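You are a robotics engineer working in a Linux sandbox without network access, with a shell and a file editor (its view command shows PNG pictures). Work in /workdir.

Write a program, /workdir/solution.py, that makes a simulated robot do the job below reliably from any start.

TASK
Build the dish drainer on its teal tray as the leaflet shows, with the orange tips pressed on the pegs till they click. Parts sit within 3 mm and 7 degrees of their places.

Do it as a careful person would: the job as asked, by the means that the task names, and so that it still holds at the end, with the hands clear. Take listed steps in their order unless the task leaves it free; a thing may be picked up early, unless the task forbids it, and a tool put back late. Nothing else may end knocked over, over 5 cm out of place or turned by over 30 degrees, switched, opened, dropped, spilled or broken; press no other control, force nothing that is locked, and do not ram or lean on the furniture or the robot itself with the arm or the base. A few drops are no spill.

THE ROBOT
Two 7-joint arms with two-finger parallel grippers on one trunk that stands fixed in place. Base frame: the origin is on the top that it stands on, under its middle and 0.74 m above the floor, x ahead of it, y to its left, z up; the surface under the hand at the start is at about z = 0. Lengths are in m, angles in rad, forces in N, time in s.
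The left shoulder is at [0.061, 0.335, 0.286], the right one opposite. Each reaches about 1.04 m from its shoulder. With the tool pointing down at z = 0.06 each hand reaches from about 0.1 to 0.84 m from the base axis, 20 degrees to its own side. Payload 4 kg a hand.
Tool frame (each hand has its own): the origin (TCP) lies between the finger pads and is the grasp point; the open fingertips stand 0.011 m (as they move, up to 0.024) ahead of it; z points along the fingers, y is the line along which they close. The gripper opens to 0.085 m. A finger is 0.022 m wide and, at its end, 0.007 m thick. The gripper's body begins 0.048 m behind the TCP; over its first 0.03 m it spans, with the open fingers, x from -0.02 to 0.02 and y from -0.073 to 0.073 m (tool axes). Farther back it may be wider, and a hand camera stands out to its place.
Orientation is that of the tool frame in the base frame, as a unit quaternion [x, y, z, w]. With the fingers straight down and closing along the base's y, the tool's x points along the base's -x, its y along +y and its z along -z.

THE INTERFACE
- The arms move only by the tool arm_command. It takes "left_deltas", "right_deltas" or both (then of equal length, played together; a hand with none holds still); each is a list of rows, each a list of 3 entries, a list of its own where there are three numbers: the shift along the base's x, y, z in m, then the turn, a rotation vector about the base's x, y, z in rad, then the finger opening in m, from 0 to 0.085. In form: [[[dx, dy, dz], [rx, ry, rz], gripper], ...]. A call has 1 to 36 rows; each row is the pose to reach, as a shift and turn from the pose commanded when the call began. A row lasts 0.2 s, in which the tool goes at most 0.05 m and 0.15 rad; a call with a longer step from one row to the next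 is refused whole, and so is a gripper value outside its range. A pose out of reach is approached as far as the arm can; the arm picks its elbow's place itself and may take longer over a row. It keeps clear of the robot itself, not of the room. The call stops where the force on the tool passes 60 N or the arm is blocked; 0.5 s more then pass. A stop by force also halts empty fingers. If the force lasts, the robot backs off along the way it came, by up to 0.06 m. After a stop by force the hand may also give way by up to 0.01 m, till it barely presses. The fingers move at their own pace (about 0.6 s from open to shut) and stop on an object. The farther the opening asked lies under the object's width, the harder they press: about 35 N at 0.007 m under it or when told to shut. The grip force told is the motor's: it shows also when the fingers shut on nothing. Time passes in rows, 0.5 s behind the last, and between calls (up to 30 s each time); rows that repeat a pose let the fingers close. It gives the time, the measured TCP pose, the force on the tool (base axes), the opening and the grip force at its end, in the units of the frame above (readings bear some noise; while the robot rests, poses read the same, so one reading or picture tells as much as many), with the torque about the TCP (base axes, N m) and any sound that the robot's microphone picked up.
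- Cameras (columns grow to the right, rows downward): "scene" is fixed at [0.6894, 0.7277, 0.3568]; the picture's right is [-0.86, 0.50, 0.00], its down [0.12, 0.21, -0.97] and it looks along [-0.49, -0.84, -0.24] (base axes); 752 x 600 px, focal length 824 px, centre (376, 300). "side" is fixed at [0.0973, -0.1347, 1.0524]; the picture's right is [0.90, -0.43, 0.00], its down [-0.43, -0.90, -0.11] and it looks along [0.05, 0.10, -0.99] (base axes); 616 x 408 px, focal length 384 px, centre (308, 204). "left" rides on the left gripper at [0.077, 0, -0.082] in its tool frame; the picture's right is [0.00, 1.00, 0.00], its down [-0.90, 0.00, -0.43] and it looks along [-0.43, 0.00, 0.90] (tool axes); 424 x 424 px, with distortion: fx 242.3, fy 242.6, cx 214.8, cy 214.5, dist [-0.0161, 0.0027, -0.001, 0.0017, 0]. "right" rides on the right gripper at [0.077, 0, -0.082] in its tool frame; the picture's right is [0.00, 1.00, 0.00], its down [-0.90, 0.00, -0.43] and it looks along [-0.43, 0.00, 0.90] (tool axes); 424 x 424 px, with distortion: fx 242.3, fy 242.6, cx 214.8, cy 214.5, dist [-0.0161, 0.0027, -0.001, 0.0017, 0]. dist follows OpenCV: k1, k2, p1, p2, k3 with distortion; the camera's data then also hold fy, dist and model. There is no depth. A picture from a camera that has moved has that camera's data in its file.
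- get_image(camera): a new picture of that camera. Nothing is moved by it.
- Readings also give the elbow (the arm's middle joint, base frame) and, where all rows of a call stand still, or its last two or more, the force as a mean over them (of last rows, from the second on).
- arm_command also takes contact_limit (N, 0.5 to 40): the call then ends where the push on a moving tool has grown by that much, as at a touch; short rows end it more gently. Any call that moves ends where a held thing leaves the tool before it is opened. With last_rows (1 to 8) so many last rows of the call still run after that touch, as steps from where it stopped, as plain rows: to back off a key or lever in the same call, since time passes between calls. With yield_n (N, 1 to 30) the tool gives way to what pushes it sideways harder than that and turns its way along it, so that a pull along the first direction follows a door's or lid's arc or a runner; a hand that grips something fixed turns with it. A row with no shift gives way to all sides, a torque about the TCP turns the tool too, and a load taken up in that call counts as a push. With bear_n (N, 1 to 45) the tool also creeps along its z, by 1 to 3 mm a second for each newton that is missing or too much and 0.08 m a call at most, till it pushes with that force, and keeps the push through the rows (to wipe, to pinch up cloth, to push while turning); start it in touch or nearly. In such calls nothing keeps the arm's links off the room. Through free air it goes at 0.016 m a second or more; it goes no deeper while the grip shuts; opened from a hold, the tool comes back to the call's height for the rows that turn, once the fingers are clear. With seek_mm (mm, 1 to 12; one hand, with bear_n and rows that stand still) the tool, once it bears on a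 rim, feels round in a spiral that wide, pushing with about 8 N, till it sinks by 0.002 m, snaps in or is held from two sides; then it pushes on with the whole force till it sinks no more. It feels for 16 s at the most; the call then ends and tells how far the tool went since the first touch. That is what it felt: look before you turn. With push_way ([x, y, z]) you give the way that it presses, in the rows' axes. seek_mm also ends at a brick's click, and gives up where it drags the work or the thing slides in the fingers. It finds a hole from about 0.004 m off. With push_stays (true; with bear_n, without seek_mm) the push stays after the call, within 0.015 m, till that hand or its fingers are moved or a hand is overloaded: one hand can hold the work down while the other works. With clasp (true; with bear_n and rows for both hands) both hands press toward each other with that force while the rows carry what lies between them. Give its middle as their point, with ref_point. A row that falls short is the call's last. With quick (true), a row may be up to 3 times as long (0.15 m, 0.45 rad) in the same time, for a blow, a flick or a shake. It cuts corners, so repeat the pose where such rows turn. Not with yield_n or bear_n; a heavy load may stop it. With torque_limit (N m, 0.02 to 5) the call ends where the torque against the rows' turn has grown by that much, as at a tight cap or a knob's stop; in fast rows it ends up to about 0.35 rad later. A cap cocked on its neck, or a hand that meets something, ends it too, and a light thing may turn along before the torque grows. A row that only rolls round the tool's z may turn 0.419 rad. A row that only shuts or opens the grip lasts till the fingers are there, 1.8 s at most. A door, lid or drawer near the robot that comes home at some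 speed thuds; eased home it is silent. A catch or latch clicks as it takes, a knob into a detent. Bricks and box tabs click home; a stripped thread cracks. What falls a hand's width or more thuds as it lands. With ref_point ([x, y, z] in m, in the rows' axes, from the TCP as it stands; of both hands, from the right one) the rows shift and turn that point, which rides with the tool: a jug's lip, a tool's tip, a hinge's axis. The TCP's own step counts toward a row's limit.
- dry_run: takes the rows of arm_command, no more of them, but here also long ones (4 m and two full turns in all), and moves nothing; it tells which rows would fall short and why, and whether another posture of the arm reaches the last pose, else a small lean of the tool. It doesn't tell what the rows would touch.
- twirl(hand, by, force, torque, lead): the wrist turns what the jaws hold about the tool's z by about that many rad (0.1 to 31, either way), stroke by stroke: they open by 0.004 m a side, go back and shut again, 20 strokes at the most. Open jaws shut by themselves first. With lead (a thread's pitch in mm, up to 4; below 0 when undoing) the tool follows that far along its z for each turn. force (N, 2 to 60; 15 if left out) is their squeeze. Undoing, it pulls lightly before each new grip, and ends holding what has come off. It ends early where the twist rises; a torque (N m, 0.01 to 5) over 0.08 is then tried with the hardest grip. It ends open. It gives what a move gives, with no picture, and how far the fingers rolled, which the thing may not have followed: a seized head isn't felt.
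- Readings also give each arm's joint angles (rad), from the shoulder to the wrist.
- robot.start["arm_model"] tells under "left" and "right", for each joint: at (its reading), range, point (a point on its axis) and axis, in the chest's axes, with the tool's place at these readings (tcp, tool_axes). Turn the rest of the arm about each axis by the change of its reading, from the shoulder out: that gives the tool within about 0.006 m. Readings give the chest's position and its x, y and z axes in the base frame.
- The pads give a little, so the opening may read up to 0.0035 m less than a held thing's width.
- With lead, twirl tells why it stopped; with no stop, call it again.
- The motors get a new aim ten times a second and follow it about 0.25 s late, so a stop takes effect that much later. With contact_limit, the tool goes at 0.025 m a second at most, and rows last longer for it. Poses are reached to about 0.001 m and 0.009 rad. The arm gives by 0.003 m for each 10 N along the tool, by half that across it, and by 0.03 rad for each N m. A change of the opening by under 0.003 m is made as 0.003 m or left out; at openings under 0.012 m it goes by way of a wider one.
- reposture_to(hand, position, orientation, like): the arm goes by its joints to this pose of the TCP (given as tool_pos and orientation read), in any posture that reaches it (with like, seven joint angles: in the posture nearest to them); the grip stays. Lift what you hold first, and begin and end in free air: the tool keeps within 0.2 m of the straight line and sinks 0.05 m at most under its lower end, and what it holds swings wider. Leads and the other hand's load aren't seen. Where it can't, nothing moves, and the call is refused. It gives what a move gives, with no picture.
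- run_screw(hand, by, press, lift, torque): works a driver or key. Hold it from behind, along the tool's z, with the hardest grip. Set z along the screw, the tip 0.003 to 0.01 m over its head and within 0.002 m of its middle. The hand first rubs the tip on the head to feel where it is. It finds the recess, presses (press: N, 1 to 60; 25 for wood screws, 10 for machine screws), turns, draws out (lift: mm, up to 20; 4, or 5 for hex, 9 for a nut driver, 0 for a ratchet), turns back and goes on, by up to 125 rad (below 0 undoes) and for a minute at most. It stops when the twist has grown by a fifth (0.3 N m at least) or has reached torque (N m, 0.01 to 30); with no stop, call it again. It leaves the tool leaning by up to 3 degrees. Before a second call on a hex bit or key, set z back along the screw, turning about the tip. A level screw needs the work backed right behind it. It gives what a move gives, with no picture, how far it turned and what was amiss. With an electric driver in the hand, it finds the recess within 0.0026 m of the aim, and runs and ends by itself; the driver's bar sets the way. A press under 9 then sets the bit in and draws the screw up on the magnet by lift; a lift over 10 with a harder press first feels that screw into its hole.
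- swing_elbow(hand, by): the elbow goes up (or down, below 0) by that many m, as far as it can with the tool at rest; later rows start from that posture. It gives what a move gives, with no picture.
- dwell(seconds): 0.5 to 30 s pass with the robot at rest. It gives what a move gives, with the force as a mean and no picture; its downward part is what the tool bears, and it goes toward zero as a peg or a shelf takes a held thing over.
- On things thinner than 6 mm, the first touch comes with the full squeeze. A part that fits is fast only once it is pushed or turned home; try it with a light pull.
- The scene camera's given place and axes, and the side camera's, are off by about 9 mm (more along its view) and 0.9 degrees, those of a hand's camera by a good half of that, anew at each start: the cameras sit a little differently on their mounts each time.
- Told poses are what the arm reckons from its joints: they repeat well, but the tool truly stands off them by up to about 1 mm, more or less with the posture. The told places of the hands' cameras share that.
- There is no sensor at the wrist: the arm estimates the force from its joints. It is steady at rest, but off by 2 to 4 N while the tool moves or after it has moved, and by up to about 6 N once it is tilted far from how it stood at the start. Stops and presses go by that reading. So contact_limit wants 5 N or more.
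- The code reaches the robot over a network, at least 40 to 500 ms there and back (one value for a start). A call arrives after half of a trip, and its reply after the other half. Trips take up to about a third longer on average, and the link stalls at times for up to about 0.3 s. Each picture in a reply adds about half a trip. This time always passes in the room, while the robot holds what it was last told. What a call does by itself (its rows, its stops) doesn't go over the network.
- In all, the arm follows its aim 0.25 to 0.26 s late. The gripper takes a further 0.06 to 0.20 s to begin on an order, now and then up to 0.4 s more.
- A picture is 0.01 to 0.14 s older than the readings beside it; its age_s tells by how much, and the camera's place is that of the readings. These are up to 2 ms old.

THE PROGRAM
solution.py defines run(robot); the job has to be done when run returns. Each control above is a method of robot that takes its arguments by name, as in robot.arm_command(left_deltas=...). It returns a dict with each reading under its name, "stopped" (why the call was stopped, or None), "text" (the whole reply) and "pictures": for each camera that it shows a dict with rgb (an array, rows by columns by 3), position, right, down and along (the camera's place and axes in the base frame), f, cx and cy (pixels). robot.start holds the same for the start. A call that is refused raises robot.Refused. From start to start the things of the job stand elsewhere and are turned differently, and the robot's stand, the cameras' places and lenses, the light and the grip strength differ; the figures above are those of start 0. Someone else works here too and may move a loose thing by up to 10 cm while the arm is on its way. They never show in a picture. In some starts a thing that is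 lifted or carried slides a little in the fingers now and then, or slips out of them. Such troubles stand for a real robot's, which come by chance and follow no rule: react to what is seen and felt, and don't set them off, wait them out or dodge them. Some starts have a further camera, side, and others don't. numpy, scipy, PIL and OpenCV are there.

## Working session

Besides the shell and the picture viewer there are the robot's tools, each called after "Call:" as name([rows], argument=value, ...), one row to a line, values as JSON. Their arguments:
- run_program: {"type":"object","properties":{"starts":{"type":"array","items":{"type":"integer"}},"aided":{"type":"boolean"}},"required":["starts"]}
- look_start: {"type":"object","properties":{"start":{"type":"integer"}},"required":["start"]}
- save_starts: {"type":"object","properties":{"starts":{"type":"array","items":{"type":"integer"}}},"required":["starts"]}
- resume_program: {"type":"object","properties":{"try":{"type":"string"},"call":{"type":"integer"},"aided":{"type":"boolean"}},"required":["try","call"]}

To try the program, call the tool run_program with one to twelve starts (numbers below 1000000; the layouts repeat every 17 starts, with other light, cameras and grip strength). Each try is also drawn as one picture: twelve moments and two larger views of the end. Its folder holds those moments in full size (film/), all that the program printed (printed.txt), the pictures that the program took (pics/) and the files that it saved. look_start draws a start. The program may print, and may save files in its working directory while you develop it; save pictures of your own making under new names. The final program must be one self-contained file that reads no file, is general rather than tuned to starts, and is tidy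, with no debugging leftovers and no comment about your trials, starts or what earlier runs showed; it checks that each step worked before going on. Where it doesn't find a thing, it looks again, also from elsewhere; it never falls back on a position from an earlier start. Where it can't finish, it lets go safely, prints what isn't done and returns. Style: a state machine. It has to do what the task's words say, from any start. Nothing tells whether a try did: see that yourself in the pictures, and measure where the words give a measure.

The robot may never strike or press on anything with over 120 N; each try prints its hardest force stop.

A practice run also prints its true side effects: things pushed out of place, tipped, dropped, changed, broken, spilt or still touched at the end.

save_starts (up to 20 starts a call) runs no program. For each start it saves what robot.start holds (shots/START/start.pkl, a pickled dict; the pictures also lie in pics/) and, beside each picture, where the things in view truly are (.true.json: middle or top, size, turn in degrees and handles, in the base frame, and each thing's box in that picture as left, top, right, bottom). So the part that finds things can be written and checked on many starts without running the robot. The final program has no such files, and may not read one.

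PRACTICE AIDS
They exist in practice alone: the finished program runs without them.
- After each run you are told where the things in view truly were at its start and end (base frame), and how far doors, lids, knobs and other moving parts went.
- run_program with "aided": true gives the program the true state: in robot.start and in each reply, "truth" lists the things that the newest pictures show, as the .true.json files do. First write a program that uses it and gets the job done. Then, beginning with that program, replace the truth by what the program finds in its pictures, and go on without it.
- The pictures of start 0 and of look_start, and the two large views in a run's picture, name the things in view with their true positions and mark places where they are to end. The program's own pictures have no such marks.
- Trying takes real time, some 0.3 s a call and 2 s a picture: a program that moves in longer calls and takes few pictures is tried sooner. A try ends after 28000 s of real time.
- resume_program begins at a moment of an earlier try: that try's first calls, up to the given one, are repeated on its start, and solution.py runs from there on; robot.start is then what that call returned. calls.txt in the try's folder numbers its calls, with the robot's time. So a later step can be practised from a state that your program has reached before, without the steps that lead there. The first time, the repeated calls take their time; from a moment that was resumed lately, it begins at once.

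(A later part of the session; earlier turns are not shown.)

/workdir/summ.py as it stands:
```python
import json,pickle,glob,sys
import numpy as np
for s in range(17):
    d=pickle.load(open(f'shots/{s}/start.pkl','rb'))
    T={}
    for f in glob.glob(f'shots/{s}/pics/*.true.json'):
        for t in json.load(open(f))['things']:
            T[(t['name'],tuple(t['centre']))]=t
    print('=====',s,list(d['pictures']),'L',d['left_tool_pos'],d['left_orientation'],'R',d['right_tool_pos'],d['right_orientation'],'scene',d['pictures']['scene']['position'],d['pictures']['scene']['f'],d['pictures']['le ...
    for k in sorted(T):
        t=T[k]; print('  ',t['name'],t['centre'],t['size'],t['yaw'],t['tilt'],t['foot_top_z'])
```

```bash
cd /workdir; cat dev.py; cat solution.py | tail -80; python3 summ.py
```

```text
import pickle
def look_from(target,dist,yaw,elev,off=0.15):
    cam=shift(*target)@turn('z',yaw)@turn('y',-elev)@shift(z=dist)@turn('y',-off)@TOOL_DOWN@turn('z',90*DEG)
    return cam@inverse(CAMERA_ON_TOOL)
class Dev:
    def __init__(s,robot):
        s.r=robot; s.g={h:0.085 for h in HANDS}; s.read(robot.start); s.cmd=dict(s.T)
    def read(s,o):
        s.o=o; s.T={h:frame(o[h+'_tool_pos'],Rotation.from_quat(o[h+'_orientation']).as_matrix()) for h in HANDS}
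        x=[l for l in o['text'].split('\n') if not l.startswith(('left','right','chest','clock'))]
        if x or o['stopped']: print('   !!',o['clock'],o['stopped'],x)
    def home(s,h,T):
        s.read(s.r.reposture_to(hand=h,position=T[:3,3].tolist(),orientation=Rotation.from_matrix(T[:3,:3]).as_quat().tolist(),like=joint_angles(h,posture_for(h,T)))); s.cmd[h]=T
    def play(s,h,poses,g=None,**kw):
        if g is not None: s.g[h]=g
        for k in range(0,len(poses),20):
            part=poses[k:k+20]; D=[difference(p,s.cmd[h]) for p in part]
            o=s.r.arm_command(**{h+'_deltas':[[d[:3].tolist(),d[3:].tolist(),s.g[h]] for d in D]},**kw); s.read(o)
            a,b=gap(s.T[h],part[-1]); s.cmd[h]=part[-1]
            if o['stopped'] or a>0.004 or b>0.03:
                print('   short',h,a,b,o[h+'_joint angles']); s.cmd[h]=s.T[h]; return False
        return True
    def line(s,h,T,g=None,hold=0,stride=0.03,**kw): return s.play(h,straight(s.cmd[h],T,stride)+[T]*hold,g,**kw)
    def go(s,h,T,z=0.2,hold=2):
        up=lambda P: shift(z=max(0,z-P[2,3]))@P
        a,b=up(s.cmd[h]),up(T)
        return s.play(h,straight(s.cmd[h],a)+[a]+sweep(h,a,b)+[b]+straight(b,T)+[T]*hold)
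    def snap(s,h,name):
        o=s.r.get_image(camera=h); pic=o['pictures'][h]
        pickle.dump({'pic':pic,'truth':o.get('truth'),'T':s.T,'o':{k:v for k,v in s.o.items() if k!='pictures'}},open(name+'.pkl','wb'))
        cv2.imwrite(name+'.png',pic['rgb'][...,::-1]); return o
def park(h): 
    k=1 if h=='left' else -1
    return shift(0.27,k*0.58,0.3)@turn('z',-k*100*DEG)@TOOL_DOWN
    return [-side * azimuth, shoulder, 0.0, elbow, side * roll, bend, side * wrist]


def straight(start, end, stride=0.04, swing=0.13):
    """Row poses along the straight line from start to end."""
    distance, angle = gap(end, start)
    count = max(1, math.ceil(max(distance / stride, angle / swing)))
    return list(nudged(start, np.outer(np.arange(1, count + 1) / count, difference(end, start))))


def sweep(hand, start, end):
    """Row poses from start to end that change the posture evenly, and so stay in reach."""
    first, last = posture_for(hand, start), posture_for(hand, end)
    share = np.linspace(0, 1, 41)
    fine = tool_for(hand, first + np.outer(share, last - first))
    lengths = np.linalg.norm(np.diff(fine[:, :3, 3], axis=0), axis=1)
    angles = Rotation.from_matrix(fine[1:, :3, :3] @ np.swapaxes(fine[:-1, :3, :3], 1, 2)).magnitude()
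    rows = np.r_[0, np.cumsum(np.maximum(lengths / 0.04, angles / 0.135) + 1e-9)]
    share = np.interp(np.linspace(0, rows[-1], math.ceil(rows[-1]) + 1)[1:], rows, share)
    return list(tool_for(hand, first + np.outer(share, last - first)))

import pickle
def look_from(target,dist,yaw,elev,off=0.15):
    cam=shift(*target)@turn('z',yaw)@turn('y',-elev)@shift(z=dist)@turn('y',-off)@TOOL_DOWN@turn('z',90*DEG)
    return cam@inverse(CAMERA_ON_TOOL)
class Dev:
    def __init__(s,robot):
        s.r=robot; s.g={h:0.085 for h in HANDS}; s.read(robot.start); s.cmd=dict(s.T)
    def read(s,o):
        s.o=o; s.T={h:frame(o[h+'_tool_pos'],Rotation.from_quat(o[h+'_orientation']).as_matrix()) for h in HANDS}
        x=[l for l in o['text'].split('\n') if not l.startswith(('left','right','chest','clock'))]
        if x or o['stopped']: print('   !!',o['clock'],o['stopped'],x)
    def home(s,h,T):
        s.read(s.r.reposture_to(hand=h,position=T[:3,3].tolist(),orientation=Rotation.from_matrix(T[:3,:3]).as_quat().tolist(),like=joint_angles(h,posture_for(h,T)))); s.cmd[h]=T
    def play(s,h,poses,g=None,**kw):
        if g is not None: s.g[h]=g
        for k in range(0,len(poses),20):
            part=poses[k:k+20]; D=[difference(p,s.cmd[h]) for p in part]
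            o=s.r.arm_command(**{h+'_deltas':[[d[:3].tolist(),d[3:].tolist(),s.g[h]] for d in D]},**kw); s.read(o)
            a,b=gap(s.T[h],part[-1]); s.cmd[h]=part[-1]
            if o['stopped'] or a>0.004 or b>0.03:
                print('   short',h,a,b,o[h+'_joint angles']); s.cmd[h]=s.T[h]; return False
        return True
    def line(s,h,T,g=None,hold=0,stride=0.03,**kw): return s.play(h,straight(s.cmd[h],T,stride)+[T]*hold,g,**kw)
    def go(s,h,T,z=0.2,hold=2):
        up=lambda P: shift(z=max(0,z-P[2,3]))@P
        a,b=up(s.cmd[h]),up(T)
        return s.play(h,straight(s.cmd[h],a)+[a]+sweep(h,a,b)+[b]+straight(b,T)+[T]*hold)
    def snap(s,h,name):
        o=s.r.get_image(camera=h); pic=o['pictures'][h]
        pickle.dump({'pic':pic,'truth':o.get('truth'),'T':s.T,'o':{k:v for k,v in s.o.items() if k!='pictures'}},open(name+'.pkl','wb'))
        cv2.imwrite(name+'.png',pic['rgb'][...,::-1]); return o
def park(h): 
    k=1 if h=='left' else -1
    return shift(0.27,k*0.58,0.3)@turn('z',-k*100*DEG)@TOOL_DOWN
def run(robot):
    np.set_printoptions(suppress=True,precision=2,linewidth=200)
    D=Dev(robot); tr={}
    for t in robot.start['truth']: tr.setdefault(t['name'],[]).append(t)
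    print(robot.start['truth'][0])
    for h in HANDS: D.home(h,park(h))
    def orbit(h,name,c,views,zmin):
        for i,(y,e,d) in enumerate(views):
            T=look_from(c,d,y*DEG,e*DEG)
            if T[2,3]<zmin: T=shift(z=zmin-T[2,3])@T
            if joint_room(h,T)<0: print('skip',name,i,posture_for(h,T)); continue
            D.go(h,T,z=zmin+0.02); D.snap(h,f'{h}_{name}_{i}')
    tray=tr['drainer tray'][0]['centre']
    for h,k in (('left',1),('right',-1)):
        orbit(h,'tray',tray,[(-k*y,e,d) for y,e,d in [(90,10,.24),(110,35,.24),(150,30,.22),(180,5,.22),(215,30,.22),(270,25,.22),(320,5,.22)]],0.15)
        if h=='left':
            orbit(h,'hoop',np.mean([t['centre'] for t in tr['plate hoop']],0),[(y,e,.21) for y,e in [(-60,20),(-100,30),(-140,35),(180,20),(180,45),(140,35),(100,35),(60,20)]],0.135)
        else:
            orbit(h,'peg',np.mean([t['centre'] for t in tr['cup peg']],0)+[0.02,0,0.01],[(y,e,.19) for y,e in [(60,20),(100,30),(140,35),(180,15),(180,45),(-140,35),(-100,35),(-60,20)]],0.14)
            orbit(h,'cup',np.array(tr['cutlery cup'][0]['centre'])+[0,0,0.02],[(y,e,.17) for y,e in [(-60,5),(-100,20),(-150,30),(180,0),(140,30),(100,20)]],0.14)
            orbit(h,'tip',tr['peg tip'][1]['centre'],[(y,e,.17) for y,e in [(90,10),(130,30),(180,35)]],0.06)
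        D.go(h,park(h),hold=0)
        for i in range(4):
            p=robot.get_image(camera=h)['pictures'][h]; print(p['position']*1000,p['along']*1000,p['age_s']); robot.dwell(seconds=0.5)
        print((park(h)@CAMERA_ON_TOOL)[:3,[3,2]].T*1000)
===== 0 ['scene', 'right', 'left', 'side'] L [0.4486, 0.0962, 0.2792] [0.001, 1.0, -0.001, 0.0] R [0.3496, -0.2984, 0.3432] [0.002, 1.0, 0.0, 0.0] scene [0.6894 0.7277 0.3568] 824.2 242.3 (424, 424, 3) [-0.0001, 0.0002, 0.2859]
   cup divider [0.337, -0.335, 0.055] [0.047, 0.012, 0.094] -100.0 0 [0.008, 0.102]
   cup peg [0.205, -0.311, 0.061] [0.012, 0.012, 0.105] -100.0 0 [0.008, 0.113]
   cup peg [0.248, -0.319, 0.061] [0.012, 0.012, 0.105] -100.0 0 [0.008, 0.113]
   cup peg [0.291, -0.327, 0.061] [0.012, 0.012, 0.105] -100.0 0 [0.008, 0.113]
   cutlery cup [0.463, -0.346, 0.039] [0.054, 0.068, 0.078] -152.0 0 [0.0, 0.078]
   dish drainer leaflet [0.606, 0.016, 0.133] [0.42, 0.193, 0.265] -89.0 0 [0.0, 0.265]
   drainer tray [0.325, 0.011, 0.017] [0.27, 0.144, 0.034] -82.0 0 [0.0, 0.034]
   hoop block [0.245, 0.26, 0.013] [0.15, 0.104, 0.026] -78.0 0 [0.0, 0.026]
   peg block [0.272, -0.323, 0.014] [0.064, 0.18, 0.028] -100.0 0 [0.0, 0.028]
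   peg tip [0.132, -0.019, 0.009] [0.019, 0.019, 0.017] -49.0 0 [0.0, 0.017]
   peg tip [0.264, -0.17, 0.009] [0.019, 0.019, 0.017] 68.0 0 [0.0, 0.017]
   peg tip [0.417, -0.22, 0.009] [0.019, 0.019, 0.017] -153.0 0 [0.0, 0.017]
   plate hoop [0.233, 0.318, 0.053] [0.013, 0.09, 0.091] -78.0 0 [0.008, 0.099]
   plate hoop [0.241, 0.279, 0.053] [0.013, 0.09, 0.091] -78.0 0 [0.008, 0.099]
   plate hoop [0.249, 0.24, 0.053] [0.013, 0.09, 0.091] -78.0 0 [0.008, 0.099]
   plate hoop [0.258, 0.201, 0.053] [0.013, 0.09, 0.091] -78.0 0 [0.008, 0.099]
===== 1 ['scene', 'right', 'left', 'side'] L [0.4449, 0.1156, 0.3328] [0.0, 1.0, 0.0, 0.0] R [0.4716, -0.2703, 0.3073] [0.0, 1.0, -0.001, -0.001] scene [0.5612 0.7505 0.5252] 789.6 242.3 (424, 424, 3) [0.0001, -0.0001, 0.2858]
   cup divider [0.31, -0.308, 0.055] [0.047, 0.012, 0.094] -58.0 0 [0.008, 0.102]
   cup peg [0.196, -0.379, 0.061] [0.012, 0.012, 0.105] -58.0 0 [0.008, 0.113]
   cup peg [0.233, -0.356, 0.061] [0.012, 0.012, 0.105] -58.0 0 [0.008, 0.113]
   cup peg [0.271, -0.332, 0.061] [0.012, 0.012, 0.105] -58.0 0 [0.008, 0.113]
   cutlery cup [0.129, -0.196, 0.039] [0.054, 0.068, 0.078] -94.0 0 [0.0, 0.078]
   dish drainer leaflet [0.554, -0.063, 0.133] [0.42, 0.193, 0.265] -89.0 0 [0.0, 0.265]
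   drainer tray [0.286, 0.007, 0.017] [0.27, 0.144, 0.034] -88.0 0 [0.0, 0.034]
   peg block [0.254, -0.343, 0.014] [0.064, 0.18, 0.028] -58.0 0 [0.0, 0.028]
   peg tip [0.122, 0.167, 0.009] [0.019, 0.019, 0.017] 98.0 0 [0.0, 0.017]
   peg tip [0.159, 0.047, 0.009] [0.019, 0.019, 0.017] 168.0 0 [0.0, 0.017]
   peg tip [0.499, 0.188, 0.009] [0.019, 0.019, 0.017] -25.0 0 [0.0, 0.017]
   plate hoop [0.23, 0.351, 0.053] [0.013, 0.09, 0.091] -75.0 0 [0.008, 0.099]
   plate hoop [0.24, 0.312, 0.053] [0.013, 0.09, 0.091] -75.0 0 [0.008, 0.099]
   plate hoop [0.25, 0.274, 0.053] [0.013, 0.09, 0.091] -75.0 0 [0.008, 0.099]
   plate hoop [0.261, 0.235, 0.053] [0.013, 0.09, 0.091] -75.0 0 [0.008, 0.099]
   tile shard [0.405, -0.474, 0.007] [0.036, 0.057, 0.014] -38.0 0 [0.0, 0.014]
===== 2 ['scene', 'right', 'left', 'side'] L [0.3876, 0.247, 0.3376] [0.001, 1.0, 0.0, 0.001] R [0.4487, -0.0998, 0.2458] [-0.001, 1.0, 0.0, 0.0] scene [ 0.0563 -0.7266  0.3786] 794.9 242.3 (424, 424, 3) [-0.0001, -0.0, 0.2857]
   cup divider [0.301, -0.226, 0.055] [0.047, 0.012, 0.094] -95.0 0 [0.008, 0.102]
   cup peg [0.167, -0.215, 0.061] [0.012, 0.012, 0.105] -95.0 0 [0.008, 0.113]
   cup peg [0.211, -0.218, 0.061] [0.012, 0.012, 0.105] -95.0 0 [0.008, 0.113]
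   cup peg [0.255, -0.222, 0.061] [0.012, 0.012, 0.105] -95.0 0 [0.008, 0.113]
   cutlery cup [0.243, -0.116, 0.039] [0.054, 0.068, 0.078] -92.0 0 [0.0, 0.078]
   dish drainer leaflet [0.568, 0.118, 0.133] [0.42, 0.193, 0.265] -88.0 0 [0.0, 0.265]
   drainer tray [0.234, 0.091, 0.017] [0.27, 0.144, 0.034] -111.0 0 [0.0, 0.034]
   hoop block [0.309, 0.371, 0.013] [0.15, 0.104, 0.026] -61.0 0 [0.0, 0.026]
   peg block [0.235, -0.22, 0.014] [0.064, 0.18, 0.028] -95.0 0 [0.0, 0.028]
   peg tip [0.197, 0.3, 0.009] [0.019, 0.019, 0.017] 83.0 0 [0.0, 0.017]
   peg tip [0.376, -0.161, 0.009] [0.019, 0.019, 0.017] -100.0 0 [0.0, 0.017]
   peg tip [0.435, 0.217, 0.009] [0.019, 0.019, 0.017] 28.0 0 [0.0, 0.017]
   plate hoop [0.28, 0.423, 0.053] [0.013, 0.09, 0.091] -61.0 0 [0.008, 0.099]
   plate hoop [0.299, 0.388, 0.053] [0.013, 0.09, 0.091] -61.0 0 [0.008, 0.099]
   plate hoop [0.318, 0.353, 0.053] [0.013, 0.09, 0.091] -61.0 0 [0.008, 0.099]
   plate hoop [0.338, 0.318, 0.053] [0.013, 0.09, 0.091] -61.0 0 [0.008, 0.099]
===== 3 ['scene', 'right', 'left', 'side'] L [0.454, 0.0748, 0.3493] [-0.001, 1.0, 0.0, 0.0] R [0.5317, -0.4863, 0.2704] [0.0, 1.0, -0.001, 0.001] scene [ 0.034  -0.9757  0.3389] 645.1 242.3 (424, 424, 3) [-0.0001, 0.0, 0.2858]
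   cup divider [0.314, -0.333, 0.055] [0.047, 0.012, 0.094] -92.0 0 [0.008, 0.102]
   cup peg [0.18, -0.328, 0.061] [0.012, 0.012, 0.105] -92.0 0 [0.008, 0.113]
   cup peg [0.224, -0.33, 0.061] [0.012, 0.012, 0.105] -92.0 0 [0.008, 0.113]
   cup peg [0.268, -0.331, 0.061] [0.012, 0.012, 0.105] -92.0 0 [0.008, 0.113]
   cutlery cup [0.166, -0.002, 0.039] [0.054, 0.068, 0.078] -147.0 0 [0.0, 0.078]
   dish drainer leaflet [0.575, -0.016, 0.133] [0.42, 0.193, 0.265] -90.0 0 [0.0, 0.265]
   drainer tray [0.323, -0.004, 0.017] [0.27, 0.144, 0.034] -88.0 0 [0.0, 0.034]
   peg tip [0.157, -0.092, 0.009] [0.019, 0.019, 0.017] 49.0 0 [0.0, 0.017]
   peg tip [0.429, 0.073, 0.009] [0.019, 0.019, 0.017] -36.0 0 [0.0, 0.017]
   peg tip [0.435, -0.207, 0.009] [0.019, 0.019, 0.017] -11.0 0 [0.0, 0.017]
   plate hoop [0.33, 0.331, 0.053] [0.013, 0.09, 0.091] -60.0 0 [0.008, 0.099]
   plate hoop [0.35, 0.296, 0.053] [0.013, 0.09, 0.091] -60.0 0 [0.008, 0.099]
   plate hoop [0.37, 0.262, 0.053] [0.013, 0.09, 0.091] -60.0 0 [0.008, 0.099]
   plate hoop [0.39, 0.227, 0.053] [0.013, 0.09, 0.091] -60.0 0 [0.008, 0.099]
   tile shard [0.447, -0.566, 0.007] [0.054, 0.063, 0.014] -100.0 0 [0.0, 0.014]
   tile shard [0.455, -0.473, 0.007] [0.036, 0.057, 0.014] -38.0 0 [0.0, 0.014]
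===== 4 ['scene', 'right', 'left', 'side'] L [0.45, 0.0941, 0.2935] [-0.001, 1.0, -0.001, 0.0] R [0.4553, -0.3936, 0.2534] [0.0, 1.0, 0.0, 0.0] scene [0.2643 1.1676 0.6313] 824.2 242.3 (424, 424, 3) [0.0, 0.0002, 0.2857]
   cup divider [0.366, -0.297, 0.055] [0.047, 0.012, 0.094] -90.0 0 [0.008, 0.102]
   cup peg [0.231, -0.297, 0.061] [0.012, 0.012, 0.105] -90.0 0 [0.008, 0.113]
   cup peg [0.275, -0.297, 0.061] [0.012, 0.012, 0.105] -90.0 0 [0.008, 0.113]
   cup peg [0.319, -0.297, 0.061] [0.012, 0.012, 0.105] -90.0 0 [0.008, 0.113]
   cutlery cup [0.137, 0.125, 0.039] [0.054, 0.068, 0.078] 26.0 0 [0.0, 0.078]
   dish drainer leaflet [0.547, -0.023, 0.133] [0.42, 0.193, 0.265] -85.0 0 [0.0, 0.265]
   drainer tray [0.285, -0.026, 0.017] [0.27, 0.144, 0.034] 81.0 0 [0.0, 0.034]
   peg tip [0.145, 0.205, 0.009] [0.019, 0.019, 0.017] 141.0 0 [0.0, 0.017]
   peg tip [0.155, -0.202, 0.009] [0.019, 0.019, 0.017] -54.0 0 [0.0, 0.017]
   peg tip [0.4, -0.216, 0.009] [0.019, 0.019, 0.017] 43.0 0 [0.0, 0.017]
   plate hoop [0.293, 0.277, 0.053] [0.013, 0.09, 0.091] -127.0 0 [0.008, 0.099]
   plate hoop [0.317, 0.309, 0.053] [0.013, 0.09, 0.091] -127.0 0 [0.008, 0.099]
   plate hoop [0.341, 0.341, 0.053] [0.013, 0.09, 0.091] -127.0 0 [0.008, 0.099]
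   plate hoop [0.365, 0.373, 0.053] [0.013, 0.09, 0.091] -127.0 0 [0.008, 0.099]
   tile shard [0.397, -0.516, 0.007] [0.054, 0.063, 0.014] -100.0 0 [0.0, 0.014]
   tile shard [0.405, -0.423, 0.007] [0.036, 0.057, 0.014] -38.0 0 [0.0, 0.014]
===== 5 ['scene', 'right', 'left', 'side'] L [0.4944, 0.4087, 0.3228] [0.0, 1.0, 0.0, 0.0] R [0.3724, -0.0534, 0.3242] [-0.001, 1.0, -0.001, 0.0] scene [0.0969 0.9475 0.3226] 824.2 242.3 (424, 424, 3) [-0.0, 0.0001, 0.2857]
   cup divider [0.29, -0.238, 0.055] [0.047, 0.012, 0.094] -93.0 0 [0.008, 0.102]
   cup peg [0.156, -0.23, 0.061] [0.012, 0.012, 0.105] -93.0 0 [0.008, 0.113]
   cup peg [0.2, -0.233, 0.061] [0.012, 0.012, 0.105] -93.0 0 [0.008, 0.113]
   cup peg [0.244, -0.235, 0.061] [0.012, 0.012, 0.105] -93.0 0 [0.008, 0.113]
< truncated lines 205-234 >
...'left', 'side'] L [0.543, 0.0237, 0.305] [0.0, 1.0, 0.0, 0.0] R [0.4527, -0.4977, 0.3268] [0.0, 1.0, 0.0, -0.001] scene [0.4976 0.7228 0.5522] 762.4 242.3 (424, 424, 3) [0.0, 0.0, 0.2858]
   cup divider [0.319, -0.31, 0.055] [0.047, 0.012, 0.094] -85.0 0 [0.008, 0.102]
   cup peg [0.185, -0.323, 0.061] [0.012, 0.012, 0.105] -85.0 0 [0.008, 0.113]
   cup peg [0.229, -0.319, 0.061] [0.012, 0.012, 0.105] -85.0 0 [0.008, 0.113]
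   cup peg [0.273, -0.315, 0.061] [0.012, 0.012, 0.105] -85.0 0 [0.008, 0.113]
   cutlery cup [0.123, -0.205, 0.039] [0.054, 0.068, 0.078] 36.0 0 [0.0, 0.078]
   dish drainer leaflet [0.499, -0.008, 0.133] [0.42, 0.193, 0.265] -96.0 0 [0.0, 0.265]
   drainer tray [0.182, 0.008, 0.017] [0.27, 0.144, 0.034] -100.0 0 [0.0, 0.034]
   peg tip [0.038, 0.222, 0.009] [0.019, 0.019, 0.017] -85.0 0 [0.0, 0.017]
   peg tip [0.039, -0.228, 0.009] [0.019, 0.019, 0.017] -111.0 0 [0.0, 0.017]
   peg tip [0.33, 0.014, 0.009] [0.019, 0.019, 0.017] 51.0 0 [0.0, 0.017]
   plate hoop [0.283, 0.197, 0.053] [0.013, 0.09, 0.091] -99.0 0 [0.008, 0.099]
   plate hoop [0.289, 0.236, 0.053] [0.013, 0.09, 0.091] -99.0 0 [0.008, 0.099]
   plate hoop [0.295, 0.276, 0.053] [0.013, 0.09, 0.091] -99.0 0 [0.008, 0.099]
   plate hoop [0.302, 0.315, 0.053] [0.013, 0.09, 0.091] -99.0 0 [0.008, 0.099]
   tile shard [0.347, -0.566, 0.007] [0.054, 0.063, 0.014] -100.0 0 [0.0, 0.014]
   tile shard [0.355, -0.474, 0.007] [0.036, 0.057, 0.014] -38.0 0 [0.0, 0.014]
===== 8 ['scene', 'right', 'left', 'side'] L [0.4771, 0.3477, 0.2962] [0.0, 1.0, 0.0, 0.001] R [0.4465, -0.1093, 0.2955] [0.0, 1.0, 0.001, 0.0] scene [0.4085 0.9937 0.4324] 824.2 242.3 (424, 424, 3) [-0.0003, -0.0001, 0.2858]
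   cup divider [0.219, -0.179, 0.055] [0.047, 0.012, 0.094] -83.0 0 [0.008, 0.102]
   cup peg [0.086, -0.195, 0.061] [0.012, 0.012, 0.105] -83.0 0 [0.008, 0.113]
   cup peg [0.129, -0.19, 0.061] [0.012, 0.012, 0.105] -83.0 0 [0.008, 0.113]
   cup peg [0.173, -0.185, 0.061] [0.012, 0.012, 0.105] -83.0 0 [0.008, 0.113]
   cutlery cup [0.206, -0.075, 0.039] [0.054, 0.068, 0.078] 165.0 0 [0.0, 0.078]
   dish drainer leaflet [0.514, 0.102, 0.133] [0.42, 0.193, 0.265] -93.0 0 [0.0, 0.265]
   drainer tray [0.229, 0.151, 0.017] [0.27, 0.144, 0.034] -90.0 0 [0.0, 0.034]
   hoop block [0.235, 0.444, 0.013] [0.15, 0.104, 0.026] -117.0 0 [0.0, 0.026]
   peg tip [0.012, 0.083, 0.009] [0.019, 0.019, 0.017] -3.0 0 [0.0, 0.017]
   peg tip [0.329, -0.096, 0.009] [0.019, 0.019, 0.017] 18.0 0 [0.0, 0.017]
   peg tip [0.374, 0.144, 0.009] [0.019, 0.019, 0.017] 172.0 0 [0.0, 0.017]
   plate hoop [0.208, 0.391, 0.053] [0.013, 0.09, 0.091] -117.0 0 [0.008, 0.099]
   plate hoop [0.226, 0.426, 0.053] [0.013, 0.09, 0.091] -117.0 0 [0.008, 0.099]
   plate hoop [0.243, 0.462, 0.053] [0.013, 0.09, 0.091] -117.0 0 [0.008, 0.099]
   plate hoop [0.261, 0.498, 0.053] [0.013, 0.09, 0.091] -117.0 0 [0.008, 0.099]
   tile shard [0.355, -0.324, 0.007] [0.036, 0.057, 0.014] -38.0 0 [0.0, 0.014]
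===== 9 ['scene', 'right', 'left', 'side'] L [0.5356, 0.0936, 0.27] [-0.001, 1.0, -0.001, 0.0] R [0.4839, -0.2463, 0.2435] [0.0, 1.0, 0.001, -0.001] scene [ 0.3414 -0.8172  0.5332] 780.2 242.3 (424, 424, 3) [0.0002, 0.0, 0.2857]
   cup divider [0.335, -0.237, 0.055] [0.047, 0.012, 0.094] -62.0 0 [0.008, 0.102]
   cup peg [0.217, -0.3, 0.061] [0.012, 0.012, 0.105] -62.0 0 [0.008, 0.113]
   cup peg [0.256, -0.279, 0.061] [0.012, 0.012, 0.105] -62.0 0 [0.008, 0.113]
   cup peg [0.294, -0.258, 0.061] [0.012, 0.012, 0.105] -62.0 0 [0.008, 0.113]
   cutlery cup [0.561, -0.269, 0.039] [0.054, 0.068, 0.078] 166.0 0 [0.0, 0.078]
   dish drainer leaflet [0.566, 0.038, 0.133] [0.42, 0.193, 0.265] -94.0 0 [0.0, 0.265]
   drainer tray [0.284, -0.008, 0.017] [0.27, 0.144, 0.034] -79.0 0 [0.0, 0.034]
   peg block [0.277, -0.268, 0.014] [0.064, 0.18, 0.028] -62.0 0 [0.0, 0.028]
   peg tip [0.11, 0.037, 0.009] [0.019, 0.019, 0.017] 42.0 0 [0.0, 0.017]
   peg tip [0.291, 0.323, 0.009] [0.019, 0.019, 0.017] -113.0 0 [0.0, 0.017]
   peg tip [0.441, -0.225, 0.009] [0.019, 0.019, 0.017] 26.0 0 [0.0, 0.017]
   plate hoop [0.174, 0.262, 0.053] [0.013, 0.09, 0.091] -104.0 0 [0.008, 0.099]
   plate hoop [0.184, 0.301, 0.053] [0.013, 0.09, 0.091] -104.0 0 [0.008, 0.099]
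   plate hoop [0.193, 0.34, 0.053] [0.013, 0.09, 0.091] -104.0 0 [0.008, 0.099]
   plate hoop [0.202, 0.379, 0.053] [0.013, 0.09, 0.091] -104.0 0 [0.008, 0.099]
   tile shard [0.405, -0.423, 0.007] [0.036, 0.057, 0.014] -38.0 0 [0.0, 0.014]
===== 10 ['scene', 'right', 'left', 'side'] L [0.4464, 0.1089, 0.2464] [0.0, 1.0, 0.001, -0.001] R [0.4566, -0.2951, 0.3353] [0.0, 1.0, 0.0, 0.001] scene [ 0.066  -0.7871  0.4526] 689.6 242.3 (424, 424, 3) [0.0001, 0.0001, 0.2857]
   cup divider [0.314, -0.31, 0.055] [0.047, 0.012, 0.094] -95.0 0 [0.008, 0.102]
   cup peg [0.18, -0.299, 0.061] [0.012, 0.012, 0.105] -95.0 0 [0.008, 0.113]
   cup peg [0.224, -0.302, 0.061] [0.012, 0.012, 0.105] -95.0 0 [0.008, 0.113]
   cup peg [0.268, -0.306, 0.061] [0.012, 0.012, 0.105] -95.0 0 [0.008, 0.113]
   cutlery cup [0.208, -0.185, 0.039] [0.054, 0.068, 0.078] 118.0 0 [0.0, 0.078]
   dish drainer leaflet [0.51, -0.029, 0.133] [0.42, 0.193, 0.265] -88.0 0 [0.0, 0.265]
   drainer tray [0.217, 0.053, 0.017] [0.27, 0.144, 0.034] -109.0 0 [0.0, 0.034]
   hoop block [0.248, 0.314, 0.013] [0.15, 0.104, 0.026] -86.0 0 [0.0, 0.026]
   peg tip [0.349, 0.317, 0.009] [0.019, 0.019, 0.017] 114.0 0 [0.0, 0.017]
   peg tip [0.375, -0.122, 0.009] [0.019, 0.019, 0.017] -126.0 0 [0.0, 0.017]
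   peg tip [0.44, 0.216, 0.009] [0.019, 0.019, 0.017] 124.0 0 [0.0, 0.017]
   plate hoop [0.243, 0.374, 0.053] [0.013, 0.09, 0.091] -86.0 0 [0.008, 0.099]
   plate hoop [0.246, 0.334, 0.053] [0.013, 0.09, 0.091] -86.0 0 [0.008, 0.099]
   plate hoop [0.249, 0.294, 0.053] [0.013, 0.09, 0.091] -86.0 0 [0.008, 0.099]
   plate hoop [0.252, 0.254, 0.053] [0.013, 0.09, 0.091] -86.0 0 [0.008, 0.099]
   tile shard [0.405, -0.424, 0.007] [0.036, 0.057, 0.014] -38.0 0 [0.0, 0.014]
===== 11 ['scene', 'right', 'left', 'side'] L [0.4529, 0.0778, 0.3184] [-0.001, 1.0, 0.0, 0.0] R [0.4732, -0.2676, 0.3088] [0.0, 1.0, 0.0, 0.001] scene [0.1583 0.8056 0.5002] 780.5 242.3 (424, 424, 3) [-0.0001, 0.0002, 0.2858]
   cup divider [0.475, -0.25, 0.055] [0.047, 0.012, 0.094] -98.0 0 [0.008, 0.102]
   cup peg [0.342, -0.23, 0.061] [0.012, 0.012, 0.105] -98.0 0 [0.008, 0.113]
   cup peg [0.386, -0.236, 0.061] [0.012, 0.012, 0.105] -98.0 0 [0.008, 0.113]
   cup peg [0.429, -0.243, 0.061] [0.012, 0.012, 0.105] -98.0 0 [0.008, 0.113]
   cutlery cup [0.131, -0.187, 0.039] [0.054, 0.068, 0.078] -29.0 0 [0.0, 0.078]
   dish drainer leaflet [0.586, 0.125, 0.133] [0.42, 0.193, 0.265] -95.0 0 [0.0, 0.265]
   drainer tray [0.261, 0.034, 0.017] [0.27, 0.144, 0.034] 58.0 0 [0.0, 0.034]
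   peg block [0.41, -0.24, 0.014] [0.064, 0.18, 0.028] -98.0 0 [0.0, 0.028]
   peg tip [0.224, -0.173, 0.009] [0.019, 0.019, 0.017] -82.0 0 [0.0, 0.017]
   peg tip [0.431, 0.028, 0.009] [0.019, 0.019, 0.017] 64.0 0 [0.0, 0.017]
   peg tip [0.451, -0.124, 0.009] [0.019, 0.019, 0.017] -103.0 0 [0.0, 0.017]
   plate hoop [0.336, 0.344, 0.053] [0.013, 0.09, 0.091] -86.0 0 [0.008, 0.099]
   plate hoop [0.339, 0.304, 0.053] [0.013, 0.09, 0.091] -86.0 0 [0.008, 0.099]
   plate hoop [0.341, 0.264, 0.053] [0.013, 0.09, 0.091] -86.0 0 [0.008, 0.099]
   plate hoop [0.344, 0.224, 0.053] [0.013, 0.09, 0.091] -86.0 0 [0.008, 0.099]
   tile shard [0.455, -0.423, 0.007] [0.036, 0.057, 0.014] -38.0 0 [0.0, 0.014]
===== 12 ['scene', 'right', 'left', 'side'] L [0.376, 0.0179, 0.2784] [-0.001, 1.0, 0.0, 0.0] R [0.4673, -0.4941, 0.243] [0.0, 1.0, 0.0, 0.0] scene [0.084  0.7507 0.3685] 824.2 242.3 (424, 424, 3) [0.0003, 0.0001, 0.2859]
   cup divider [0.358, -0.381, 0.055] [0.047, 0.012, 0.094] -81.0 0 [0.008, 0.102]
   cup peg [0.226, -0.401, 0.061] [0.012, 0.012, 0.105] -81.0 0 [0.008, 0.113]
   cup peg [0.269, -0.394, 0.061] [0.012, 0.012, 0.105] -81.0 0 [0.008, 0.113]
   cup peg [0.313, -0.388, 0.061] [0.012, 0.012, 0.105] -81.0 0 [0.008, 0.113]
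   cutlery cup [0.383, -0.261, 0.039] [0.054, 0.068, 0.078] -93.0 0 [0.0, 0.078]
   drainer tray [0.338, -0.033, 0.017] [0.27, 0.144, 0.034] -90.0 0 [0.0, 0.034]
   peg tip [0.163, 0.107, 0.009] [0.019, 0.019, 0.017] -147.0 0 [0.0, 0.017]
   peg tip [0.276, -0.225, 0.009] [0.019, 0.019, 0.017] -133.0 0 [0.0, 0.017]
   peg tip [0.477, -0.022, 0.009] [0.019, 0.019, 0.017] -85.0 0 [0.0, 0.017]
   plate hoop [0.261, 0.171, 0.053] [0.013, 0.09, 0.091] -95.0 0 [0.008, 0.099]
   plate hoop [0.264, 0.211, 0.053] [0.013, 0.09, 0.091] -95.0 0 [0.008, 0.099]
   plate hoop [0.268, 0.251, 0.053] [0.013, 0.09, 0.091] -95.0 0 [0.008, 0.099]
   plate hoop [0.271, 0.291, 0.053] [0.013, 0.09, 0.091] -95.0 0 [0.008, 0.099]
   tile shard [0.357, -0.523, 0.007] [0.042, 0.051, 0.014] -120.0 0 [0.0, 0.014]
   tile shard [0.447, -0.616, 0.007] [0.054, 0.063, 0.014] -100.0 0 [0.0, 0.014]
   tile shard [0.455, -0.523, 0.007] [0.036, 0.057, 0.014] -38.0 0 [0.0, 0.014]
===== 13 ['scene', 'right', 'left', 'side'] L [0.4345, 0.1523, 0.3069] [-0.001, 1.0, -0.001, -0.001] R [0.4864, -0.2436, 0.3254] [0.0, 1.0, 0.0, 0.0] scene [-0.0045  0.922   0.4102] 794.3 242.3 (424, 424, 3) [-0.0002, 0.0001, 0.2856]
   cup divider [0.373, -0.166, 0.055] [0.047, 0.012, 0.094] -89.0 0 [0.008, 0.102]
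   cup peg [0.239, -0.17, 0.061] [0.012, 0.012, 0.105] -89.0 0 [0.008, 0.113]
   cup peg [0.283, -0.169, 0.061] [0.012, 0.012, 0.105] -89.0 0 [0.008, 0.113]
   cup peg [0.327, -0.168, 0.061] [0.012, 0.012, 0.105] -89.0 0 [0.008, 0.113]
   cutlery cup [0.198, -0.023, 0.039] [0.054, 0.068, 0.078] 110.0 0 [0.0, 0.078]
   dish drainer leaflet [0.574, 0.105, 0.133] [0.42, 0.193, 0.265] -91.0 0 [0.0, 0.265]
   drainer tray [0.28, 0.12, 0.017] [0.27, 0.144, 0.034] -176.0 0 [0.0, 0.034]
   peg block [0.307, -0.168, 0.014] [0.064, 0.18, 0.028] -89.0 0 [0.0, 0.028]
   peg tip [0.214, -0.266, 0.009] [0.019, 0.019, 0.017] 37.0 0 [0.0, 0.017]
   peg tip [0.252, 0.444, 0.009] [0.019, 0.019, 0.017] -166.0 0 [0.0, 0.017]
   peg tip [0.421, -0.048, 0.009] [0.019, 0.019, 0.017] -160.0 0 [0.0, 0.017]
   plate hoop [0.182, 0.247, 0.053] [0.013, 0.09, 0.091] -92.0 0 [0.008, 0.099]
   plate hoop [0.184, 0.287, 0.053] [0.013, 0.09, 0.091] -92.0 0 [0.008, 0.099]
   plate hoop [0.185, 0.327, 0.053] [0.013, 0.09, 0.091] -92.0 0 [0.008, 0.099]
   plate hoop [0.187, 0.367, 0.053] [0.013, 0.09, 0.091] -92.0 0 [0.008, 0.099]
   tile shard [0.405, -0.323, 0.007] [0.036, 0.057, 0.014] -38.0 0 [0.0, 0.014]
===== 14 ['scene', 'right', 'left', 'side'] L [0.3766, -0.0017, 0.2549] [-0.001, 1.0, 0.0, 0.0] R [0.4198, -0.4657, 0.347] [0.0, 1.0, 0.0, 0.0] scene [0.4521 0.6745 0.5153] 801.0 242.3 (424, 424, 3) [0.0001, -0.0, 0.2857]
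   cup divider [0.292, -0.348, 0.055] [0.047, 0.012, 0.094] -90.0 0 [0.008, 0.102]
   cup peg [0.158, -0.348, 0.061] [0.012, 0.012, 0.105] -90.0 0 [0.008, 0.113]
   cup peg [0.202, -0.348, 0.061] [0.012, 0.012, 0.105] -90.0 0 [0.008, 0.113]
   cup peg [0.246, -0.348, 0.061] [0.012, 0.012, 0.105] -90.0 0 [0.008, 0.113]
   cutlery cup [0.069, -0.449, 0.039] [0.054, 0.068, 0.078] -89.0 0 [0.0, 0.078]
   dish drainer leaflet [0.526, -0.049, 0.133] [0.42, 0.193, 0.265] -86.0 0 [0.0, 0.265]
   drainer tray [0.25, -0.024, 0.017] [0.27, 0.144, 0.034] -3.0 0 [0.0, 0.034]
   hoop block [0.258, 0.18, 0.013] [0.15, 0.104, 0.026] -108.0 0 [0.0, 0.026]
   peg tip [0.136, -0.228, 0.009] [0.019, 0.019, 0.017] -141.0 0 [0.0, 0.017]
   peg tip [0.311, -0.193, 0.009] [0.019, 0.019, 0.017] -159.0 0 [0.0, 0.017]
   peg tip [0.395, -0.375, 0.009] [0.019, 0.019, 0.017] -92.0 0 [0.0, 0.017]
   plate hoop [0.239, 0.123, 0.053] [0.013, 0.09, 0.091] -108.0 0 [0.008, 0.099]
   plate hoop [0.252, 0.161, 0.053] [0.013, 0.09, 0.091] -108.0 0 [0.008, 0.099]
   plate hoop [0.264, 0.199, 0.053] [0.013, 0.09, 0.091] -108.0 0 [0.008, 0.099]
   plate hoop [0.277, 0.237, 0.053] [0.013, 0.09, 0.091] -108.0 0 [0.008, 0.099]
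   tile shard [0.405, -0.524, 0.007] [0.036, 0.057, 0.014] -38.0 0 [0.0, 0.014]
===== 15 ['scene', 'right', 'left', 'side'] L [0.4386, 0.1395, 0.2827] [-0.001, 1.0, 0.0, 0.001] R [0.4478, -0.3084, 0.2454] [0.0, 1.0, 0.0, 0.0] scene [ 0.2313 -0.835   0.4533] 824.2 242.3 (424, 424, 3) [-0.0001, -0.0002, 0.2858]
   cup divider [0.422, -0.139, 0.055] [0.047, 0.012, 0.094] -69.0 0 [0.008, 0.102]
   cup peg [0.297, -0.187, 0.061] [0.012, 0.012, 0.105] -69.0 0 [0.008, 0.113]
   cup peg [0.338, -0.171, 0.061] [0.012, 0.012, 0.105] -69.0 0 [0.008, 0.113]
   cup peg [0.379, -0.155, 0.061] [0.012, 0.012, 0.105] -69.0 0 [0.008, 0.113]
   cutlery cup [0.419, 0.091, 0.039] [0.054, 0.068, 0.078] 84.0 0 [0.0, 0.078]
   dish drainer leaflet [0.626, 0.051, 0.133] [0.42, 0.193, 0.265] -92.0 0 [0.0, 0.265]
   drainer tray [0.16, 0.026, 0.017] [0.27, 0.144, 0.034] 96.0 0 [0.0, 0.034]
   peg tip [0.283, 0.146, 0.009] [0.019, 0.019, 0.017] 154.0 0 [0.0, 0.017]
   peg tip [0.486, -0.224, 0.009] [0.019, 0.019, 0.017] 102.0 0 [0.0, 0.017]
   peg tip [0.588, -0.208, 0.009] [0.019, 0.019, 0.017] -139.0 0 [0.0, 0.017]
   plate hoop [0.424, 0.309, 0.053] [0.013, 0.09, 0.091] -79.0 0 [0.008, 0.099]
   plate hoop [0.432, 0.269, 0.053] [0.013, 0.09, 0.091] -79.0 0 [0.008, 0.099]
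   plate hoop [0.44, 0.23, 0.053] [0.013, 0.09, 0.091] -79.0 0 [0.008, 0.099]
   plate hoop [0.447, 0.191, 0.053] [0.013, 0.09, 0.091] -79.0 0 [0.008, 0.099]
   tile shard [0.357, -0.423, 0.007] [0.042, 0.051, 0.014] -120.0 0 [0.0, 0.014]
   tile shard [0.455, -0.423, 0.007] [0.036, 0.057, 0.014] -38.0 0 [0.0, 0.014]
===== 16 ['scene', 'right', 'left', 'side'] L [0.4417, 0.1265, 0.2899] [-0.001, 1.0, 0.001, -0.002] R [0.4299, -0.163, 0.3481] [0.0, 1.0, 0.0, -0.001] scene [ 0.573  -0.6683  0.3642] 824.2 242.3 (424, 424, 3) [0.0, 0.0, 0.2857]
   cup divider [0.408, -0.228, 0.055] [0.047, 0.012, 0.094] -77.0 0 [0.008, 0.102]
   cup peg [0.277, -0.258, 0.061] [0.012, 0.012, 0.105] -77.0 0 [0.008, 0.113]
   cup peg [0.32, -0.248, 0.061] [0.012, 0.012, 0.105] -77.0 0 [0.008, 0.113]
   cup peg [0.363, -0.238, 0.061] [0.012, 0.012, 0.105] -77.0 0 [0.008, 0.113]
   cutlery cup [0.424, -0.044, 0.039] [0.054, 0.068, 0.078] 78.0 0 [0.0, 0.078]
   dish drainer leaflet [0.624, 0.103, 0.133] [0.42, 0.193, 0.265] -87.0 0 [0.0, 0.265]
   drainer tray [0.221, 0.1, 0.017] [0.27, 0.144, 0.034] 55.0 0 [0.0, 0.034]
   hoop block [0.3, 0.379, 0.013] [0.15, 0.104, 0.026] -91.0 0 [0.0, 0.026]
   peg block [0.343, -0.242, 0.014] [0.064, 0.18, 0.028] -77.0 0 [0.0, 0.028]
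   peg tip [0.372, -0.147, 0.009] [0.019, 0.019, 0.017] 80.0 0 [0.0, 0.017]
   peg tip [0.442, 0.261, 0.009] [0.019, 0.019, 0.017] 92.0 0 [0.0, 0.017]
   peg tip [0.479, 0.308, 0.009] [0.019, 0.019, 0.017] -102.0 0 [0.0, 0.017]
   plate hoop [0.298, 0.319, 0.053] [0.013, 0.09, 0.091] -91.0 0 [0.008, 0.099]
   plate hoop [0.299, 0.359, 0.053] [0.013, 0.09, 0.091] -91.0 0 [0.008, 0.099]
   plate hoop [0.3, 0.399, 0.053] [0.013, 0.09, 0.091] -91.0 0 [0.008, 0.099]
   plate hoop [0.301, 0.439, 0.053] [0.013, 0.09, 0.091] -91.0 0 [0.008, 0.099]
```

View /workdir/start0/pics/000_scene.png

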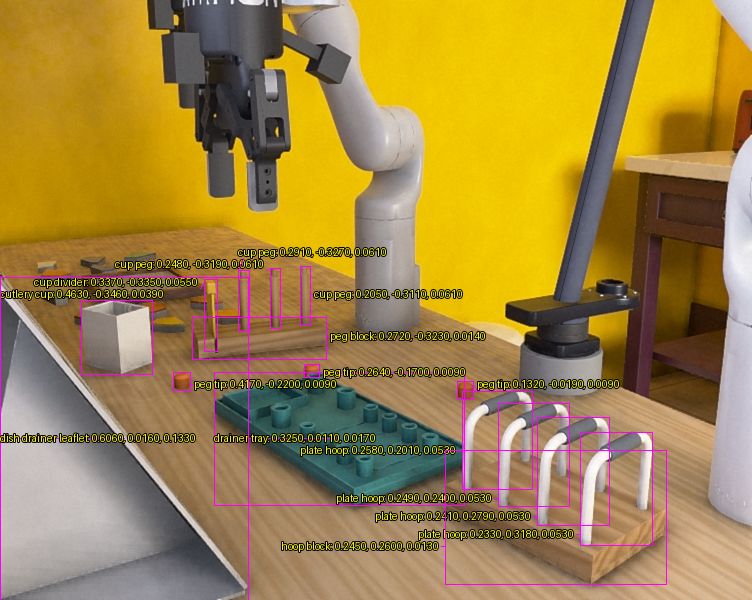

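```bash
cd /workdir; ls runs/005_start6 runs/002_start0 v; cat geo.py; cat mont.py; python3 mont.py v/m1.png 5 0.8 runs/005_start6/left_tray_{0,1,3}.png runs/005_start6/left_hoop_{0,3}.png runs/005_start6/right_peg_{0,3,5}.png runs/005_start6/right_tip_{0,2}.png
```

```text
runs/002_start0:
calls.txt
cup0.pkl
cup0.png
cup1.pkl
cup1.png
film
film.png
hoop0.pkl
hoop0.png
hoop1.pkl
hoop1.png
leaf0.pkl
leaf0.png
leaf_0_0.pkl
leaf_0_0.png
leaf_0_1.pkl
leaf_0_1.png
leaf_0_2.pkl
leaf_0_2.png
leaf_0_3.pkl
leaf_0_3.png
leaf_1_0.pkl
leaf_1_0.png
leaf_1_1.pkl
leaf_1_1.png
leaf_1_2.pkl
leaf_1_2.png
leaf_1_3.pkl
leaf_1_3.png
peg0.pkl
peg0.png
peg1.pkl
peg1.png
pics
printed.txt
solution.py
tip0.pkl
tip0.png
tray0.pkl
tray0.png
tray1.pkl
tray1.png
tray2.pkl
tray2.png

runs/005_start6:
cal.npy
calls.txt
film
film.png
left_hoop_0.pkl
left_hoop_0.png
left_hoop_1.pkl
left_hoop_1.png
left_hoop_2.pkl
left_hoop_2.png
left_hoop_3.pkl
left_hoop_3.png
left_hoop_4.pkl
left_hoop_4.png
left_hoop_5.pkl
left_hoop_5.png
left_hoop_6.pkl
left_hoop_6.png
left_hoop_7.pkl
left_hoop_7.png
left_tray_0.pkl
left_tray_0.png
left_tray_1.pkl
left_tray_1.png
left_tray_2.pkl
left_tray_2.png
left_tray_3.pkl
left_tray_3.png
left_tray_4.pkl
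left_tray_4.png
left_tray_5.pkl
left_tray_5.png
left_tray_6.pkl
left_tray_6.png
pics
printed.txt
right_peg_0.pkl
right_peg_0.png
right_peg_1.pkl
right_peg_1.png
right_peg_2.pkl
right_peg_2.png
right_peg_3.pkl
right_peg_3.png
right_peg_4.pkl
right_peg_4.png
right_peg_5.pkl
right_peg_5.png
right_peg_6.pkl
right_peg_6.png
right_peg_7.pkl
right_peg_7.png
right_tip_0.pkl
right_tip_0.png
right_tip_1.pkl
right_tip_1.png
right_tip_2.pkl
right_tip_2.png
right_tray_1.pkl
right_tray_1.png
right_tray_2.pkl
right_tray_2.png
right_tray_3.pkl
right_tray_3.png
right_tray_4.pkl
right_tray_4.png
right_tray_5.pkl
right_tray_5.png
right_tray_6.pkl
right_tray_6.png
solution.py

v:
a.png
b.png
import numpy as np,cv2,pickle,glob,math
from scipy.spatial.transform import Rotation as Rot
from scipy.optimize import least_squares
def load(f):
    d=pickle.load(open(f,'rb')); return d['pic'] if 'pic' in d else d
class Cam:
    def __init__(s,pic,cal=np.zeros(7)):
        R=np.stack([pic['right'],pic['down'],pic['along']],1); u,_,vt=np.linalg.svd(R); R=u@vt
        s.C=pic['position']+R@cal[:3]; s.R=R@Rot.from_rotvec(cal[3:6]).as_matrix()
        k=1+(cal[6] if len(cal)>6 else 0)
        s.f=np.array([pic['f'],pic.get('fy',pic['f'])])*k; s.c=np.array([pic['cx'],pic['cy']])-0.5; s.d=np.array(pic.get('dist',np.zeros(5))); s.rgb=pic['rgb']
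    def dist(s,x,y):
        k1,k2,p1,p2,k3=s.d; r=x*x+y*y; g=1+r*(k1+r*(k2+r*k3))
        return x*g+2*p1*x*y+p2*(r+2*x*x), y*g+p1*(r+2*y*y)+2*p2*x*y
    def proj(s,P):
        q=(np.asarray(P)-s.C)@s.R; x,y=s.dist(q[...,0]/q[...,2],q[...,1]/q[...,2]); return np.stack([x,y],-1)*s.f+s.c
    def ray(s,uv):
        t=(np.asarray(uv,float)-s.c)/s.f; x,y=t[...,0].copy(),t[...,1].copy()
        for _ in range(4):
            a,b=s.dist(x,y); x+=t[...,0]-a; y+=t[...,1]-b
        return np.stack([x,y,np.ones_like(x)],-1)@s.R.T
    def plane(s,uv,z):
        r=s.ray(uv); return s.C+r*((z-s.C[2])/r[...,2])[...,None]
def Rz(a): return np.array([[math.cos(a),-math.sin(a),0],[math.sin(a),math.cos(a),0],[0,0,1]])
def ortho(cam,o,yaw,z,w,h,res):
    xs=np.arange(-w/2,w/2,res); ys=np.arange(h/2,-h/2,-res); X,Y=np.meshgrid(xs,ys)
    P=np.stack([X,Y,np.full_like(X,z)],-1)@Rz(yaw).T+[o[0],o[1],0]
    uv=cam.proj(P).astype(np.float32); return cv2.remap(cam.rgb,uv[...,0],uv[...,1],cv2.INTER_CUBIC)
import sys,cv2,numpy as np
def mont(files,out,cols,scale=1.0,label=True):
    ims=[cv2.imread(f) if isinstance(f,str) else f for f in files]
    ims=[cv2.resize(i,None,fx=scale,fy=scale,interpolation=cv2.INTER_CUBIC if scale>1 else cv2.INTER_AREA) for i in ims]
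    h=max(i.shape[0] for i in ims); w=max(i.shape[1] for i in ims)
    rows=(len(ims)+cols-1)//cols
    M=np.zeros((rows*h,cols*w,3),np.uint8)
    for k,i in enumerate(ims):
        r,c=divmod(k,cols); M[r*h:r*h+i.shape[0],c*w:c*w+i.shape[1]]=i
        if label:
            t=files[k][-28:] if isinstance(files[k],str) else str(k)
            cv2.putText(M,t,(c*w+3,r*h+14),0,0.45,(0,0,0),3);cv2.putText(M,t,(c*w+3,r*h+14),0,0.45,(0,255,255),1)
    cv2.imwrite(out,M)
if __name__=='__main__':
    mont(sys.argv[4:],sys.argv[1],int(sys.argv[2]),float(sys.argv[3]))
```

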